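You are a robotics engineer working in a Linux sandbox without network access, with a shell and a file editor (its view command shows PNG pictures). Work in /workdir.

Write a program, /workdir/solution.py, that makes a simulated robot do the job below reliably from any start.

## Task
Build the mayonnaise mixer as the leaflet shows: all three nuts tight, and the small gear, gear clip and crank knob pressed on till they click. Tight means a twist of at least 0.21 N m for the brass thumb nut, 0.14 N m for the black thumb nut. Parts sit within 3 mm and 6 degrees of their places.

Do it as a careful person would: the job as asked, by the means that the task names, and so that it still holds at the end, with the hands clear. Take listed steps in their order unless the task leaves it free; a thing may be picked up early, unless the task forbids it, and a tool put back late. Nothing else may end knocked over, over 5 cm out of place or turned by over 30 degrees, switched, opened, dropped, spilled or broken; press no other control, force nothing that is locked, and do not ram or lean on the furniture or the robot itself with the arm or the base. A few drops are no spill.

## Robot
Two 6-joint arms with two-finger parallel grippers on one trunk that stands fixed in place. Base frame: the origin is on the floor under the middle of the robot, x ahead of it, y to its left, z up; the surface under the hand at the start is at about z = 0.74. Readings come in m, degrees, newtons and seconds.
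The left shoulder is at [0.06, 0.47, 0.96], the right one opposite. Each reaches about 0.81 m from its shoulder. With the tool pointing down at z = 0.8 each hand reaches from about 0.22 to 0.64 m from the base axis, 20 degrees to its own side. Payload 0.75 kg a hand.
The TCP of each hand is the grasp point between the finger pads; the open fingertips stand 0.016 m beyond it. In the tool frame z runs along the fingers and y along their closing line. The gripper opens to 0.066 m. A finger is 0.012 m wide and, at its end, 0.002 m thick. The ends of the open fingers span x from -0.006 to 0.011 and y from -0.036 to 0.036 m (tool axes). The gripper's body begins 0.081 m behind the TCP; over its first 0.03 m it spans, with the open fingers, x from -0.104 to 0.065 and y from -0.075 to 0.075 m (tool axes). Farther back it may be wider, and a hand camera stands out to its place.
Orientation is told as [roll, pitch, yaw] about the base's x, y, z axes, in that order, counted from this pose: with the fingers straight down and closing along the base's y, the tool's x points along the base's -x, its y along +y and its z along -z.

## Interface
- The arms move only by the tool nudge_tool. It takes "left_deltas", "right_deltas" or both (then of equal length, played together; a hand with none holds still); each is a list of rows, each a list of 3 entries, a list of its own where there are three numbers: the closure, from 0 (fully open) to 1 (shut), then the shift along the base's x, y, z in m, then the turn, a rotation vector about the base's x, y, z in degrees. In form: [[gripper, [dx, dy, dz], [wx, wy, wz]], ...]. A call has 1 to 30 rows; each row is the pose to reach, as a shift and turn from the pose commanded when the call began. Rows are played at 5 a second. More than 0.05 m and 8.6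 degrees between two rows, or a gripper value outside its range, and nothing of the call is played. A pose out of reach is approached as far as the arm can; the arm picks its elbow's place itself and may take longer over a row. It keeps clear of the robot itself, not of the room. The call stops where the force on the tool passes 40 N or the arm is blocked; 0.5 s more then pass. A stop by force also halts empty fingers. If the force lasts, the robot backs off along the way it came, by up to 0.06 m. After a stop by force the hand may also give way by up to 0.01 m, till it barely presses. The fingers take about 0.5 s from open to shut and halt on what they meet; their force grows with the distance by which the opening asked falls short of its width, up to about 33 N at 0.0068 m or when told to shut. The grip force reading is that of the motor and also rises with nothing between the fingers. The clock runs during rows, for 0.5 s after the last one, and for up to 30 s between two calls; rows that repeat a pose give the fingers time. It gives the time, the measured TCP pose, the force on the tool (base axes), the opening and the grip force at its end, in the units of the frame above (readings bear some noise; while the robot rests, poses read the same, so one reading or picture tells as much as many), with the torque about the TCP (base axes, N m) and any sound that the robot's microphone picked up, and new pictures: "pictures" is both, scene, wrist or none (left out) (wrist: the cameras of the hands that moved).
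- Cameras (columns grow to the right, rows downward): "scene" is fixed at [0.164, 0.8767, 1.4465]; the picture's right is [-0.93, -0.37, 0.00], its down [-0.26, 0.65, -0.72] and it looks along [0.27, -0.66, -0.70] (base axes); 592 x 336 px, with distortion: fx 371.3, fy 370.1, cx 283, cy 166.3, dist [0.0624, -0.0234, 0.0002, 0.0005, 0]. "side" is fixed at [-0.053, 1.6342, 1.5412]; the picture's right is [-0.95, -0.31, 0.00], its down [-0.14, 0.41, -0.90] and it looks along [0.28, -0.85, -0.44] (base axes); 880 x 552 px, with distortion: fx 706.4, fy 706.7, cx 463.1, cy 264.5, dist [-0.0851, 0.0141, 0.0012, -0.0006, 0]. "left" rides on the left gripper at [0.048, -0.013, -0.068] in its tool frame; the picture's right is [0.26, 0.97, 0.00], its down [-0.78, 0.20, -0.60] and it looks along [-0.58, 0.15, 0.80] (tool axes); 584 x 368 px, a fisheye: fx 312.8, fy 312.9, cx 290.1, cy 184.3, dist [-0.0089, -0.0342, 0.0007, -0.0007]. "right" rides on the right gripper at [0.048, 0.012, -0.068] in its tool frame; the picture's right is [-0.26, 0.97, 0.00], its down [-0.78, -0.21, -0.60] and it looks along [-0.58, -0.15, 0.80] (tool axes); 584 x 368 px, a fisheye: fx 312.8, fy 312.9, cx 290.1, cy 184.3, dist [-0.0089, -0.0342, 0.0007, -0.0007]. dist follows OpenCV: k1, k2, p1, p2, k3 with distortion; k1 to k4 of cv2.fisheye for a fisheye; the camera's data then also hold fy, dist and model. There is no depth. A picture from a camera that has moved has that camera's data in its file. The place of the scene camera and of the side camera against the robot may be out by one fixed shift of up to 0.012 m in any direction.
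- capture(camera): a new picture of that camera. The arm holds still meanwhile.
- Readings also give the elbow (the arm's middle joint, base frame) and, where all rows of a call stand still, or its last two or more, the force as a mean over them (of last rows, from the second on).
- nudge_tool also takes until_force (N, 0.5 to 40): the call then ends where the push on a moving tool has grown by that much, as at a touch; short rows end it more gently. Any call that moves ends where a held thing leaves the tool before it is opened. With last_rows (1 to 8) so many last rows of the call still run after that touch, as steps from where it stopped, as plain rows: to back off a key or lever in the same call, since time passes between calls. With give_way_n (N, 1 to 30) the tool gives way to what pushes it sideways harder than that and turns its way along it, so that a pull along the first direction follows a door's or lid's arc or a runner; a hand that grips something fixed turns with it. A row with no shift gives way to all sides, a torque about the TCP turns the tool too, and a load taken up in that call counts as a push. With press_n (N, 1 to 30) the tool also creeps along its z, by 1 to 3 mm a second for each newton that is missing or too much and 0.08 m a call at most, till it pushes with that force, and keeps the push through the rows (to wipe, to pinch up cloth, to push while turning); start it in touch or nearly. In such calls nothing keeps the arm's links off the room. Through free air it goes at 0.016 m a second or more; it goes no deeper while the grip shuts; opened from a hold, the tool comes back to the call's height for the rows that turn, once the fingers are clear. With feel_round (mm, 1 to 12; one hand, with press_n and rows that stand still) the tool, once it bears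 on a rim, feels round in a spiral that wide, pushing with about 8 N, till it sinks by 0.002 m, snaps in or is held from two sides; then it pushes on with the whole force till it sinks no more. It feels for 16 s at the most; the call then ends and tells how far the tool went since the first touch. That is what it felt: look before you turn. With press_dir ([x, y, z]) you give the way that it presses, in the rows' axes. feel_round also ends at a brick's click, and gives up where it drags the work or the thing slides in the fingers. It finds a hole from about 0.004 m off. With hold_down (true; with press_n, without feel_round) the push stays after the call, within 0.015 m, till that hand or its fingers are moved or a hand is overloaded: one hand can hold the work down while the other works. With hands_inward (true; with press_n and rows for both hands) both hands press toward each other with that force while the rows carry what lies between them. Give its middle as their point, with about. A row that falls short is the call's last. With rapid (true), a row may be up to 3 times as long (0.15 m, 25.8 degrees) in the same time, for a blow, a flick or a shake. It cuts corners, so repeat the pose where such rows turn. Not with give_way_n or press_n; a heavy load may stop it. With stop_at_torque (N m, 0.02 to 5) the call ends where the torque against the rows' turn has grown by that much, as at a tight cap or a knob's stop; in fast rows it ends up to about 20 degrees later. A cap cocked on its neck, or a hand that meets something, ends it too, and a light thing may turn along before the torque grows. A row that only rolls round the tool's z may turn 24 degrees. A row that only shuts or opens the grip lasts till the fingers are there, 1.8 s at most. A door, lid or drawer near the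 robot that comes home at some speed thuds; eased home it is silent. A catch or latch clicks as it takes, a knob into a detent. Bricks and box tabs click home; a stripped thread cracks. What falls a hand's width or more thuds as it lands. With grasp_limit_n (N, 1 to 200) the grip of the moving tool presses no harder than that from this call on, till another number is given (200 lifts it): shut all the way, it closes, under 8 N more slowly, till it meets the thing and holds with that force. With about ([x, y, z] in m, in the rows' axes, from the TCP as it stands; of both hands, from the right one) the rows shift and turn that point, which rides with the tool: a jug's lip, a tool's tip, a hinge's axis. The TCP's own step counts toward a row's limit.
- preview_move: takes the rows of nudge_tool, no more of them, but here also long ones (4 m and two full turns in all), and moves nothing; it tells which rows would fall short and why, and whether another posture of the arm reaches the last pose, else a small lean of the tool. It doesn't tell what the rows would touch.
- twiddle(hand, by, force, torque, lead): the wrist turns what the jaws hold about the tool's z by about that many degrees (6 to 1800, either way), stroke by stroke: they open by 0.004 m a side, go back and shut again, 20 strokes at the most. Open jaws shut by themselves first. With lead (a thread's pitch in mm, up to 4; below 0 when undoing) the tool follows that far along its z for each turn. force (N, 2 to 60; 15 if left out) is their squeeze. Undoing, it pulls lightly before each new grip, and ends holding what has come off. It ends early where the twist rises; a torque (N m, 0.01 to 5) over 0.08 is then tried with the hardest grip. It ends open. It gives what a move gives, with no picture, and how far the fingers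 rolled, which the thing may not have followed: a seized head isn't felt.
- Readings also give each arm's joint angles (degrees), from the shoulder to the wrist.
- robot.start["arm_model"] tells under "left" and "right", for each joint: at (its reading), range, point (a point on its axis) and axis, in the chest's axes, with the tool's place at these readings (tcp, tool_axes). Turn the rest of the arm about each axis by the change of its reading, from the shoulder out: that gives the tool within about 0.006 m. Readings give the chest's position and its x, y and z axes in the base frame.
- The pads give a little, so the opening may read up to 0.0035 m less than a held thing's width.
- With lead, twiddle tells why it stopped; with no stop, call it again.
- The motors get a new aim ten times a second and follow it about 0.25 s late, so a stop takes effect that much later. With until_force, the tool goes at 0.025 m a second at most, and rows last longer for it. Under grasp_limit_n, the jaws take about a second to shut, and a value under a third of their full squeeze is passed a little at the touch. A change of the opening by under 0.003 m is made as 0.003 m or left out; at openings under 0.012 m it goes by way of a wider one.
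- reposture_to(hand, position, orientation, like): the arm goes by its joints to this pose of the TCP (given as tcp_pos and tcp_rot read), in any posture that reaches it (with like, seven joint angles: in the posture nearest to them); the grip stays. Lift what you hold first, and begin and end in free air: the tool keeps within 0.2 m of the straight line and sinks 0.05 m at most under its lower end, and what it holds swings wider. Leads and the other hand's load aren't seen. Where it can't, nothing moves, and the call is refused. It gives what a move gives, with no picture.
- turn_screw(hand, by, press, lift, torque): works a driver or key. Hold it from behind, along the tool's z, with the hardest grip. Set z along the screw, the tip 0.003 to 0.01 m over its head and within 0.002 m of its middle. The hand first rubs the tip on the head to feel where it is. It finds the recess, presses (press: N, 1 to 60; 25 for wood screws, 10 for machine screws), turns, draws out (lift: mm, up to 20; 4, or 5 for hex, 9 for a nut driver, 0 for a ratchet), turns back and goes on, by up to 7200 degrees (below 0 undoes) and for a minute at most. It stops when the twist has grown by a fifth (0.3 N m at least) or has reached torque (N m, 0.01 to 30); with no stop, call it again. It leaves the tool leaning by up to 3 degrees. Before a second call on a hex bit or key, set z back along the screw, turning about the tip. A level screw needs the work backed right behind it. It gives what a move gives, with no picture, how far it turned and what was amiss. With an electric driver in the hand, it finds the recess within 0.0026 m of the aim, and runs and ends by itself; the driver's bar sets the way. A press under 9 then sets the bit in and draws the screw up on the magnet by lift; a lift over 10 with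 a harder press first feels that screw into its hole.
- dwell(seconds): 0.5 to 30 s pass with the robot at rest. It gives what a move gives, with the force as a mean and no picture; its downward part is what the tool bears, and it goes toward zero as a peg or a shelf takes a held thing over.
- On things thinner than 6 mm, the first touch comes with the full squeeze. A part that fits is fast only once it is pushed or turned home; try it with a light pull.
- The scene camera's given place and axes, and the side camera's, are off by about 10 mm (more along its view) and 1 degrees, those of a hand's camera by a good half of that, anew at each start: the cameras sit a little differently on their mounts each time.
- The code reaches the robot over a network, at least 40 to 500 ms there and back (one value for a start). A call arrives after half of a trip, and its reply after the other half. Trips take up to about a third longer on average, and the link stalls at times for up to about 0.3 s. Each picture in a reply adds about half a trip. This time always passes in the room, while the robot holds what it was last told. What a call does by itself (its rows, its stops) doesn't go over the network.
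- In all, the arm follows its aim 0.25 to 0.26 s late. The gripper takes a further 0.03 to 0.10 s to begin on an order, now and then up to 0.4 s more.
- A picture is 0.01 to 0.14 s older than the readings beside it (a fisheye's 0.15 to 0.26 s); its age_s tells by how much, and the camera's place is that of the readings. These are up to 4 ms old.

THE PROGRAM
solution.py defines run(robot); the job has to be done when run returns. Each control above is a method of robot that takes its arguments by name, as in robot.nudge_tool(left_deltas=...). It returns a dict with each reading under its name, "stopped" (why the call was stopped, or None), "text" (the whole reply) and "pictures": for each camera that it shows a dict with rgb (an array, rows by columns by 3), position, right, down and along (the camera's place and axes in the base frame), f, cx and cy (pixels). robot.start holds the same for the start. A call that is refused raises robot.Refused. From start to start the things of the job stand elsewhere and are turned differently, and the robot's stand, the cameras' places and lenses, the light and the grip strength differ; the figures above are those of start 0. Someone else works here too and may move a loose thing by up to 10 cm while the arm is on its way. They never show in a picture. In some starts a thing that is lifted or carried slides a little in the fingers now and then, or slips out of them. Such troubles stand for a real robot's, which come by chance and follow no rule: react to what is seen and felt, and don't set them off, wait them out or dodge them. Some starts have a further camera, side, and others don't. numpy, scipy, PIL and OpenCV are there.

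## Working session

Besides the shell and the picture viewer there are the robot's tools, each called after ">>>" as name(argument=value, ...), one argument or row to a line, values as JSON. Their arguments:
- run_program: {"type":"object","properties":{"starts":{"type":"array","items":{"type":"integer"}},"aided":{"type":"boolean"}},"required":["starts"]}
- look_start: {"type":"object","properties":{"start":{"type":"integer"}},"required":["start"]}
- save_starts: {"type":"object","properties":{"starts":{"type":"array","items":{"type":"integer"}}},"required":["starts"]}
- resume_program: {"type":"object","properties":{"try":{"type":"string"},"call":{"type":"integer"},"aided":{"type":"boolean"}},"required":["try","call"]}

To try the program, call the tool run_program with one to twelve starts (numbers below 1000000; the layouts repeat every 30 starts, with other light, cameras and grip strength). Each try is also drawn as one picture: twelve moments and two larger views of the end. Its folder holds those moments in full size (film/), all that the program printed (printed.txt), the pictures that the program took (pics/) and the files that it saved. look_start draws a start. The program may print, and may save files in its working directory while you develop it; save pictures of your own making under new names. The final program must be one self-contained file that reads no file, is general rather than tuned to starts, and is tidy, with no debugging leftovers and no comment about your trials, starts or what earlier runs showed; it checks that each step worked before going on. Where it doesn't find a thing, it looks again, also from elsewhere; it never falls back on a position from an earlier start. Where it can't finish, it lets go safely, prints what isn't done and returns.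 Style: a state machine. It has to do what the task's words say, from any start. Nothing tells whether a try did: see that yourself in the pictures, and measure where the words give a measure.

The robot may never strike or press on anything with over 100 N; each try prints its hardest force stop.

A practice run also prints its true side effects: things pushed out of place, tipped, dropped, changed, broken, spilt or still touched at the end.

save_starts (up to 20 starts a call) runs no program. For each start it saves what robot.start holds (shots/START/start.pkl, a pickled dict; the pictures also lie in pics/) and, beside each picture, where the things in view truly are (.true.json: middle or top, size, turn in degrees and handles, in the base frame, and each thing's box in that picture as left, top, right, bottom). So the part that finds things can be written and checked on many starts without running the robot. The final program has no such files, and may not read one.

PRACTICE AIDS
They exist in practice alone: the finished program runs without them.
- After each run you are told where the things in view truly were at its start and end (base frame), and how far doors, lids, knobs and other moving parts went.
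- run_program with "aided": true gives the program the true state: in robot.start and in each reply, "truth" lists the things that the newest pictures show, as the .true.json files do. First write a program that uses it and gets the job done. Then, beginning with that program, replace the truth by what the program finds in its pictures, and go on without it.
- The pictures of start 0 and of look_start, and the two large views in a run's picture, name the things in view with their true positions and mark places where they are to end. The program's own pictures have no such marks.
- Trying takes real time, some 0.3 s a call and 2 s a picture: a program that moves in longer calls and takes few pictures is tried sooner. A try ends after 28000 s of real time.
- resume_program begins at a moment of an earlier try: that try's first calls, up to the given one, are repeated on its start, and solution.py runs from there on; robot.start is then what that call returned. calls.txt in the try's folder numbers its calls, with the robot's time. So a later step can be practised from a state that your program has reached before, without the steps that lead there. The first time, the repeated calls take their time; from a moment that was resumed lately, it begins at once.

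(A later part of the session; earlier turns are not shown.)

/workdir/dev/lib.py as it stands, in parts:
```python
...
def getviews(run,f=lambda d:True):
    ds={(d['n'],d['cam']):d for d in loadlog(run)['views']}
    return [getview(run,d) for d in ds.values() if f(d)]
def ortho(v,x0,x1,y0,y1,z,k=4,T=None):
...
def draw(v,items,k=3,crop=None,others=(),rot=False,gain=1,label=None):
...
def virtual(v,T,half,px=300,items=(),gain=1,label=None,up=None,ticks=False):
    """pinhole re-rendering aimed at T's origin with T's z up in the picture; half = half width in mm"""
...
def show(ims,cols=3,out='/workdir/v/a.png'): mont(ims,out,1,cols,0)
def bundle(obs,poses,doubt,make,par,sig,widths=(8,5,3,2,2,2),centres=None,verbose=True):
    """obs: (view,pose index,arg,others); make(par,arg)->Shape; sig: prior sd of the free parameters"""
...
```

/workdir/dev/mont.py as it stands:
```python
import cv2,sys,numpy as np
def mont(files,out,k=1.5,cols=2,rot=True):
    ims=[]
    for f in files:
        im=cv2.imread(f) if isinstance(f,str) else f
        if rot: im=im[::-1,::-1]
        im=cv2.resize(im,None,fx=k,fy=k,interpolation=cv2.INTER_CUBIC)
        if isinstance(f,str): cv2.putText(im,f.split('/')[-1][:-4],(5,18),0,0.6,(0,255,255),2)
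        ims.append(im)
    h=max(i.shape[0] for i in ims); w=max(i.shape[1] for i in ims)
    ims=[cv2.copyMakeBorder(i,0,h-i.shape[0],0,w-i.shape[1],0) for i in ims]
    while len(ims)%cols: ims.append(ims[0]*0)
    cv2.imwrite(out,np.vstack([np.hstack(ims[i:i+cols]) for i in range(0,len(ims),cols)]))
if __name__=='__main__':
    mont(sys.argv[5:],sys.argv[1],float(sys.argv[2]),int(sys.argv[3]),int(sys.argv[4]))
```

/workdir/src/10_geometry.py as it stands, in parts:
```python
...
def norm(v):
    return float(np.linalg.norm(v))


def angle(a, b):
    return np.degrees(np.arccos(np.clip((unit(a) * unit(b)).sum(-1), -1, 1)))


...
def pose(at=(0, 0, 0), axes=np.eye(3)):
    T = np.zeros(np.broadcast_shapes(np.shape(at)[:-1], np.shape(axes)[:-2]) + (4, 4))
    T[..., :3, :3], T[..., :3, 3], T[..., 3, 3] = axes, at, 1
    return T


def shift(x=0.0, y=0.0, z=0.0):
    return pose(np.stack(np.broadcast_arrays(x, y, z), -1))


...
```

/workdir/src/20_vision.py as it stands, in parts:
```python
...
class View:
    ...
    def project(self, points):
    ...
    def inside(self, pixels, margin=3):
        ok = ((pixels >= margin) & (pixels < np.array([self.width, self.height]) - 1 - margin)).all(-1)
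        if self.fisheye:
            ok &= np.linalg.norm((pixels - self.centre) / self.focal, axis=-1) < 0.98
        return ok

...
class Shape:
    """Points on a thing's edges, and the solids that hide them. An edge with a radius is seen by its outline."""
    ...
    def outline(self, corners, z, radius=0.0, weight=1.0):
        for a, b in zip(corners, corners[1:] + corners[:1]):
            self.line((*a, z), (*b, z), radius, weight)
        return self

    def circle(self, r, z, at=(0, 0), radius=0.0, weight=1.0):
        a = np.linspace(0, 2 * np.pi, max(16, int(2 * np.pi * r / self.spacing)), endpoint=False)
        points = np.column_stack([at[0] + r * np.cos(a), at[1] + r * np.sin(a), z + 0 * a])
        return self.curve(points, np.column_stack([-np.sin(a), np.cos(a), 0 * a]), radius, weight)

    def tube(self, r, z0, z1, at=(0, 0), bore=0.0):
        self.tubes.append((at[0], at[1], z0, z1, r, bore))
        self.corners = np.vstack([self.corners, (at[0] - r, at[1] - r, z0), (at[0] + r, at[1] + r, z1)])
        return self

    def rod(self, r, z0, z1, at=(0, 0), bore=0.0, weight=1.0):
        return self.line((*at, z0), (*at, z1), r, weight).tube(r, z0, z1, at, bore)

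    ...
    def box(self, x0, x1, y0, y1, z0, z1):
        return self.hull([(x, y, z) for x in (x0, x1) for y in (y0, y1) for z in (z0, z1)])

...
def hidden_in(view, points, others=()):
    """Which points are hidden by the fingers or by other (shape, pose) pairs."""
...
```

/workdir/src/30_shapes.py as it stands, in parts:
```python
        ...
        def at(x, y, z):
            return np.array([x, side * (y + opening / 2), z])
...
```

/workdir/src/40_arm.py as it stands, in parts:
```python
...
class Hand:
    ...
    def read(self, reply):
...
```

View /workdir/v/a.png

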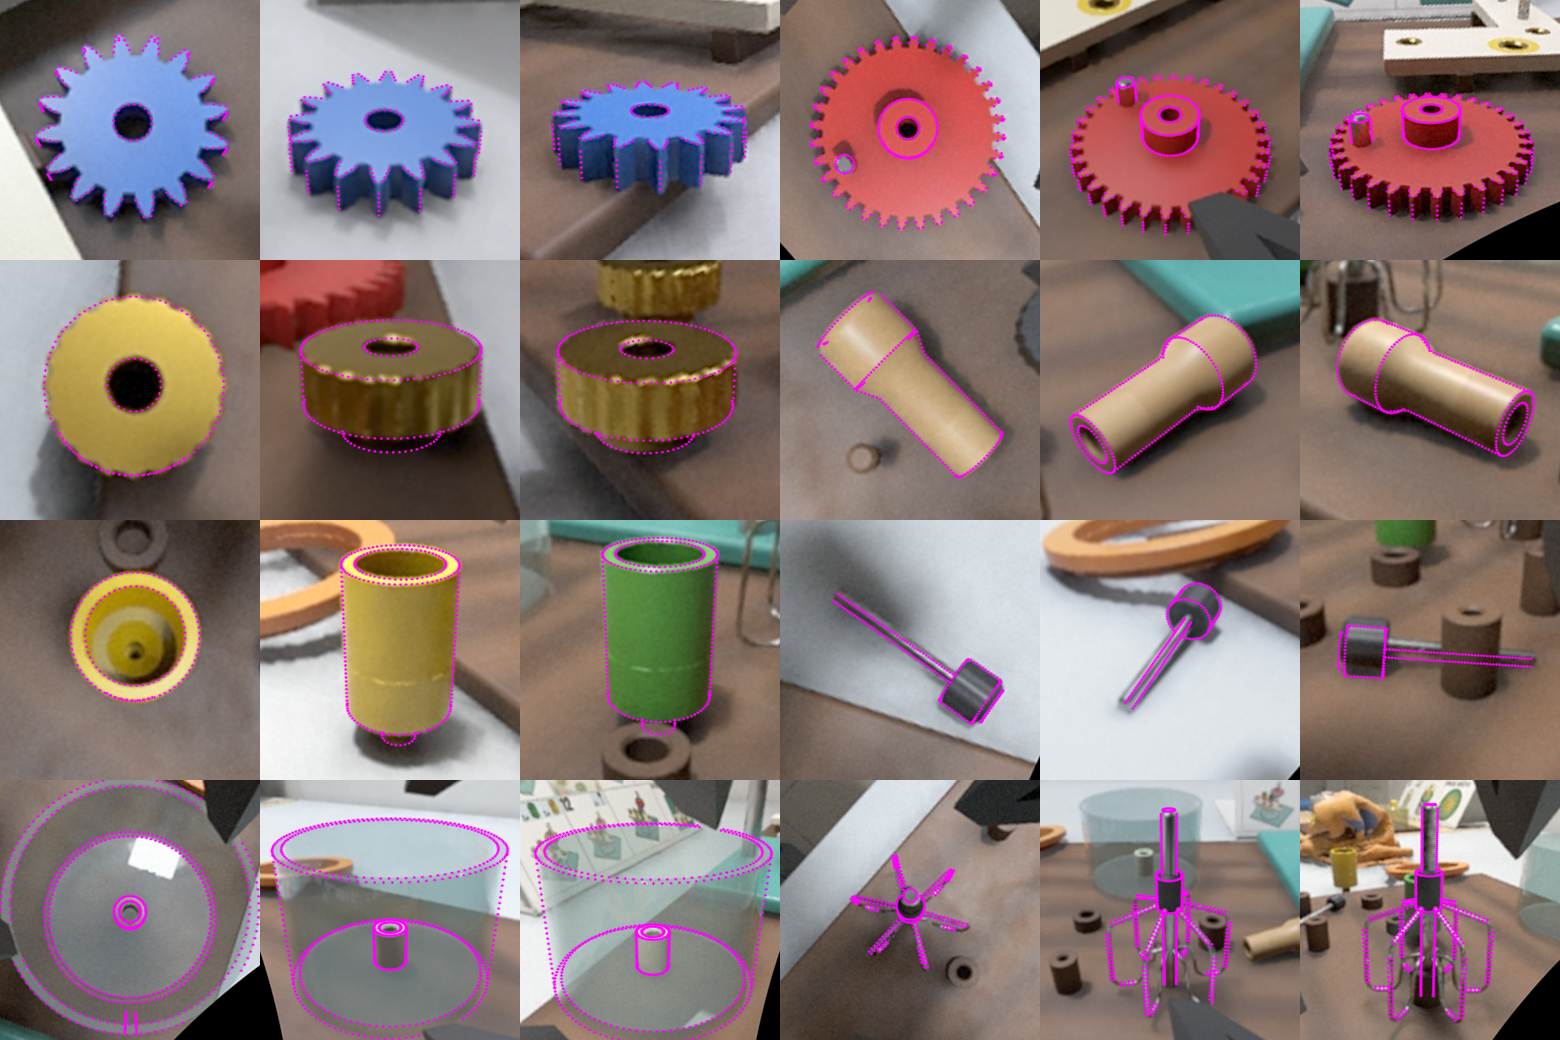

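```bash
cd /workdir && cat > dev/t.py <<'E'
exec(open('/workdir/dev/lib.py').read())
V=getviews('008_start3',lambda d:d['cam']=='left')
def best(V,p,n,minlean=0,maxlean=25):
    c=[]
    for v in V:
        P=np.array(p)+np.array([[0,0,0],[40,60,0],[-40,60,0],[40,-60,0],[-40,-60,0.]]); uv=v.project(P); a=angle(v.pose[:3,3]-p,Z)
        if v.inside(uv).all() and not hidden_in(v,P).any() and minlean<=a<=maxlean: c.append((norm(v.pose[:3,3]-p),v))
    return [v for _,v in sorted(c,key=lambda x:x[0])[:n]]
ims=[ortho(v,-170,30,130,400,10,2.8) for v in best(V,(-80,290,0),2)]
V=getviews('008_start0',lambda d:d['cam']=='right')+getviews('008_start16',lambda d:d['cam']=='right')
ims+=[virtual(v,shift(20,-250,0),130,756)[100:660] for v in best(V,(20,-250,0),1,62,85)]
V=getviews('008_start0')
ims+=[virtual(v,shift(-72,0,0),45,756,ticks=True,gain=1.3)[100:660] for v in best(V,(-72,0,0),1,60,85)]
show(ims,2)
E
python3 dev/t.py
```

```text
(no output)
```

View /workdir/v/a.png

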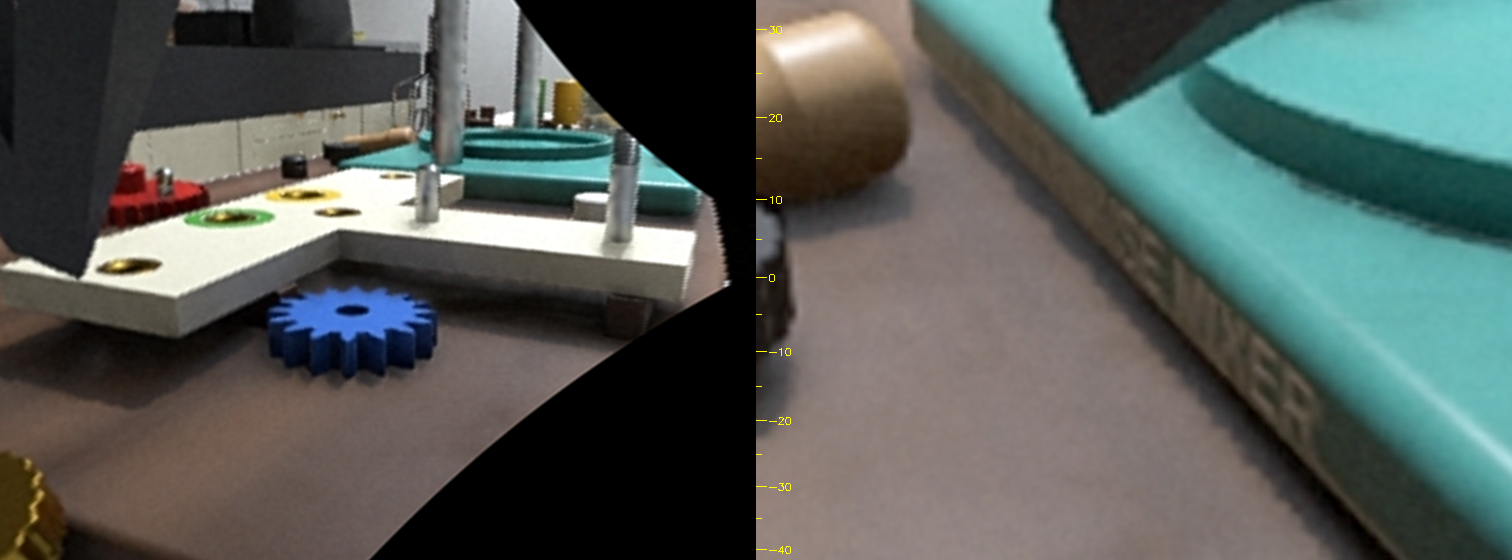

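```bash
cd /workdir && cat > dev/cal_base5.py <<'E'
exec(open('/workdir/dev/lib.py').read())
def make(p,arg):
    s=Shape(4.0); r=p['rr']; H=p['bh']
    c=[(p['bx0']+r,-p['by']+r),(p['bx1']-r,-p['by']+r),(p['bx1']-r,p['by']-r),(p['bx0']+r,p['by']-r)]
    s.outline(c,H-r,r).outline(c,r,r,weight=.5).box(p['bx0']+.7,p['bx1']-.7,-p['by']+.7,p['by']-.7,.7,H-.7)
    s.spacing=2.5
    s.circle(p['ri'],p['rh'],weight=.5).circle(p['ro'],p['rh'],weight=.5).circle(p['ri'],H,weight=.5).circle(p['ro'],H,weight=.5).tube(p['ro'],H,p['rh'],bore=p['ri'])
    s.spacing=1.5
    for at in((p['px'],p['py']),(p['px'],-p['py']),(p['qx'],0)):
        s.rod(p['pr'],H,p['ph'],at,weight=.5).circle(p['pr'],p['ph'],at)
        if at[1]: s.rod(p['sr'],p['ph'],p['sh']-1,at).circle(p['sr']-.7,p['sh'],at,weight=.5)
    s.spacing=8; r=p['tr']
    c=[(p['tx0']+r,-p['ty']+r),(p['tx1']-r,-p['ty']+r),(p['tx1']-r,p['ty']-r),(p['tx0']+r,p['ty']-r)]
    return s.outline(c,-r,r).outline(c,-12+r,r).box(p['tx0']+.6,p['tx1']-.6,-p['ty']+.6,p['ty']-.6,-11.4,-.6)
par=dict(rr=3,bh=15,bx0=-75,bx1=115,by=105,ri=56,ro=60.5,rh=21,px=-15,py=85,qx=93.7,pr=8.7,ph=108,sr=3.85,sh=128,tx0=-170,tx1=130,ty=400,tr=2)
V=[]
for st in (0,3,16,22):
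    for v in getviews(f'008_start{st}'):
        P=np.array([[0,0,20.],[-70,0,15],[60,0,15]])
        if v.inside(v.project(P)).all() and not hidden_in(v,P).any() and norm(v.pose[:3,3])<400: V.append(v)
V=V[::1+len(V)//110]; print(len(V))
P=[np.eye(4) for v in V]; sig={k:1.5 for k in par if k not in('px','py','tx0','tx1','ty')}
par,P,sc=bundle([(v,j,0,()) for j,v in enumerate(V)],P,[1.5,1.5,1.5,.3,.3,.3],make,par,sig,widths=(5,4,3,2,2,2))
print(np.mean([T[:3,3] for T in P],0),np.std([T[:3,3] for T in P],0))
s=make(par,0); k=np.argsort([norm(v.pose[:3,3]-(0,0,20))+v.pose[2,3] for v in V])
ims=[draw(V[i],[(s,P[i])],1.35,rot=True,gain=1.2) for i in k[[0,8]]]
W=getviews('008_start3',lambda d:d['tag']=='cal' and d['cam']=='left')+getviews('008_start0',lambda d:d['tag']=='cal' and d['cam']=='left')
W=[v for v in W if v.inside(v.project(np.array([[-130,380,0],[0,380,0.],[-130,170,0]]))).all()]; W.sort(key=lambda v:angle(v.pose[:3,3]-(-70,300,0),Z))
show(ims+[ortho(v,-170,20,140,400,10,2.9) for v in W[:2]],2)
E
time python3 dev/cal_base5.py
```

```text
96
rr=0.03(0.01) bh=17.73(0.03) bx0=-74.03(0.02) bx1=114.44(0.04) by=104.18(0.02) ri=56.90(0.02) ro=60.32(0.02) rh=23.30(0.03) qx=93.85(0.04) pr=8.71(0.01) ph=109.19(0.04) sr=3.78(0.02) sh=130.30(0.07) tr=0.06(0.01)
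scores [0.14 0.57 0.68 0.76]
[ 0.19 -0.08 -1.6 ] [1.39 1.33 1.33]
real	0m13.977s
user	0m13.944s
sys	0m0.332s
```

View /workdir/v/a.png

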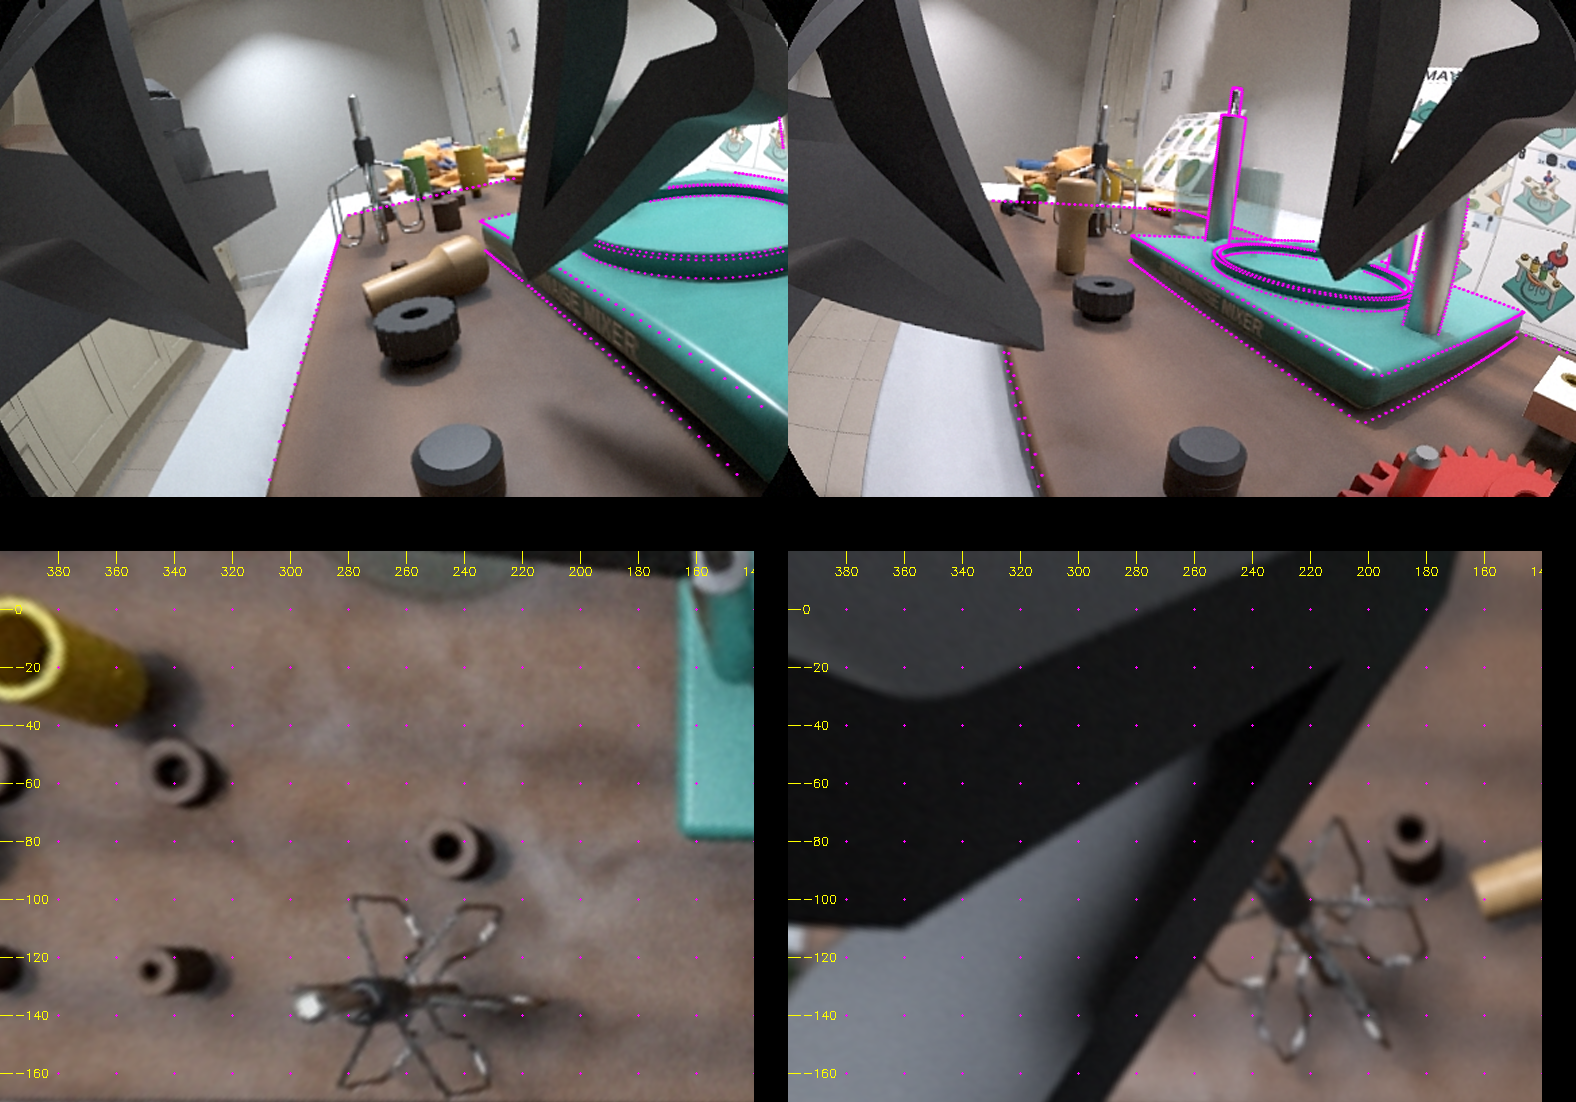

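```bash
cd /workdir && ls . src dev runs && wc -l src/*.py dev/*.py
```

```text
.:
dev
pics
runs
shots
solution.py
src
start0
v

dev:
an_lag.py
an_lag2.py
armdata.pkl
base0.py
base_par.pkl
build.py
cal_base.py
cal_base2.py
cal_base3.py
cal_base4.py
cal_base5.py
cal_finger.py
cal_parts.py
closeups.py
harness.py
lib.py
m_close.py
mont.py
old_arm.py
parts.pkl
src_old
t.py

runs:
003_start0
004_start0
005_start0
005_start1
005_start6
006_start0
006_start6
007_start0
008_start0
008_start16
008_start22
008_start3

src:
10_geometry.py
20_vision.py
30_shapes.py
40_arm.py
50_planning.py
60_calibration.py
  106 src/10_geometry.py
  298 src/20_vision.py
   69 src/30_shapes.py
  191 src/40_arm.py
   74 src/50_planning.py
   96 src/60_calibration.py
   24 dev/an_lag.py
   50 dev/an_lag2.py
   68 dev/base0.py
   15 dev/build.py
   56 dev/cal_base.py
   18 dev/cal_base2.py
    9 dev/cal_base3.py
   12 dev/cal_base4.py
   29 dev/cal_base5.py
   44 dev/cal_finger.py
   86 dev/cal_parts.py
   17 dev/closeups.py
   53 dev/harness.py
  114 dev/lib.py
   39 dev/m_close.py
   15 dev/mont.py
   56 dev/old_arm.py
   14 dev/t.py
 1553 total
```

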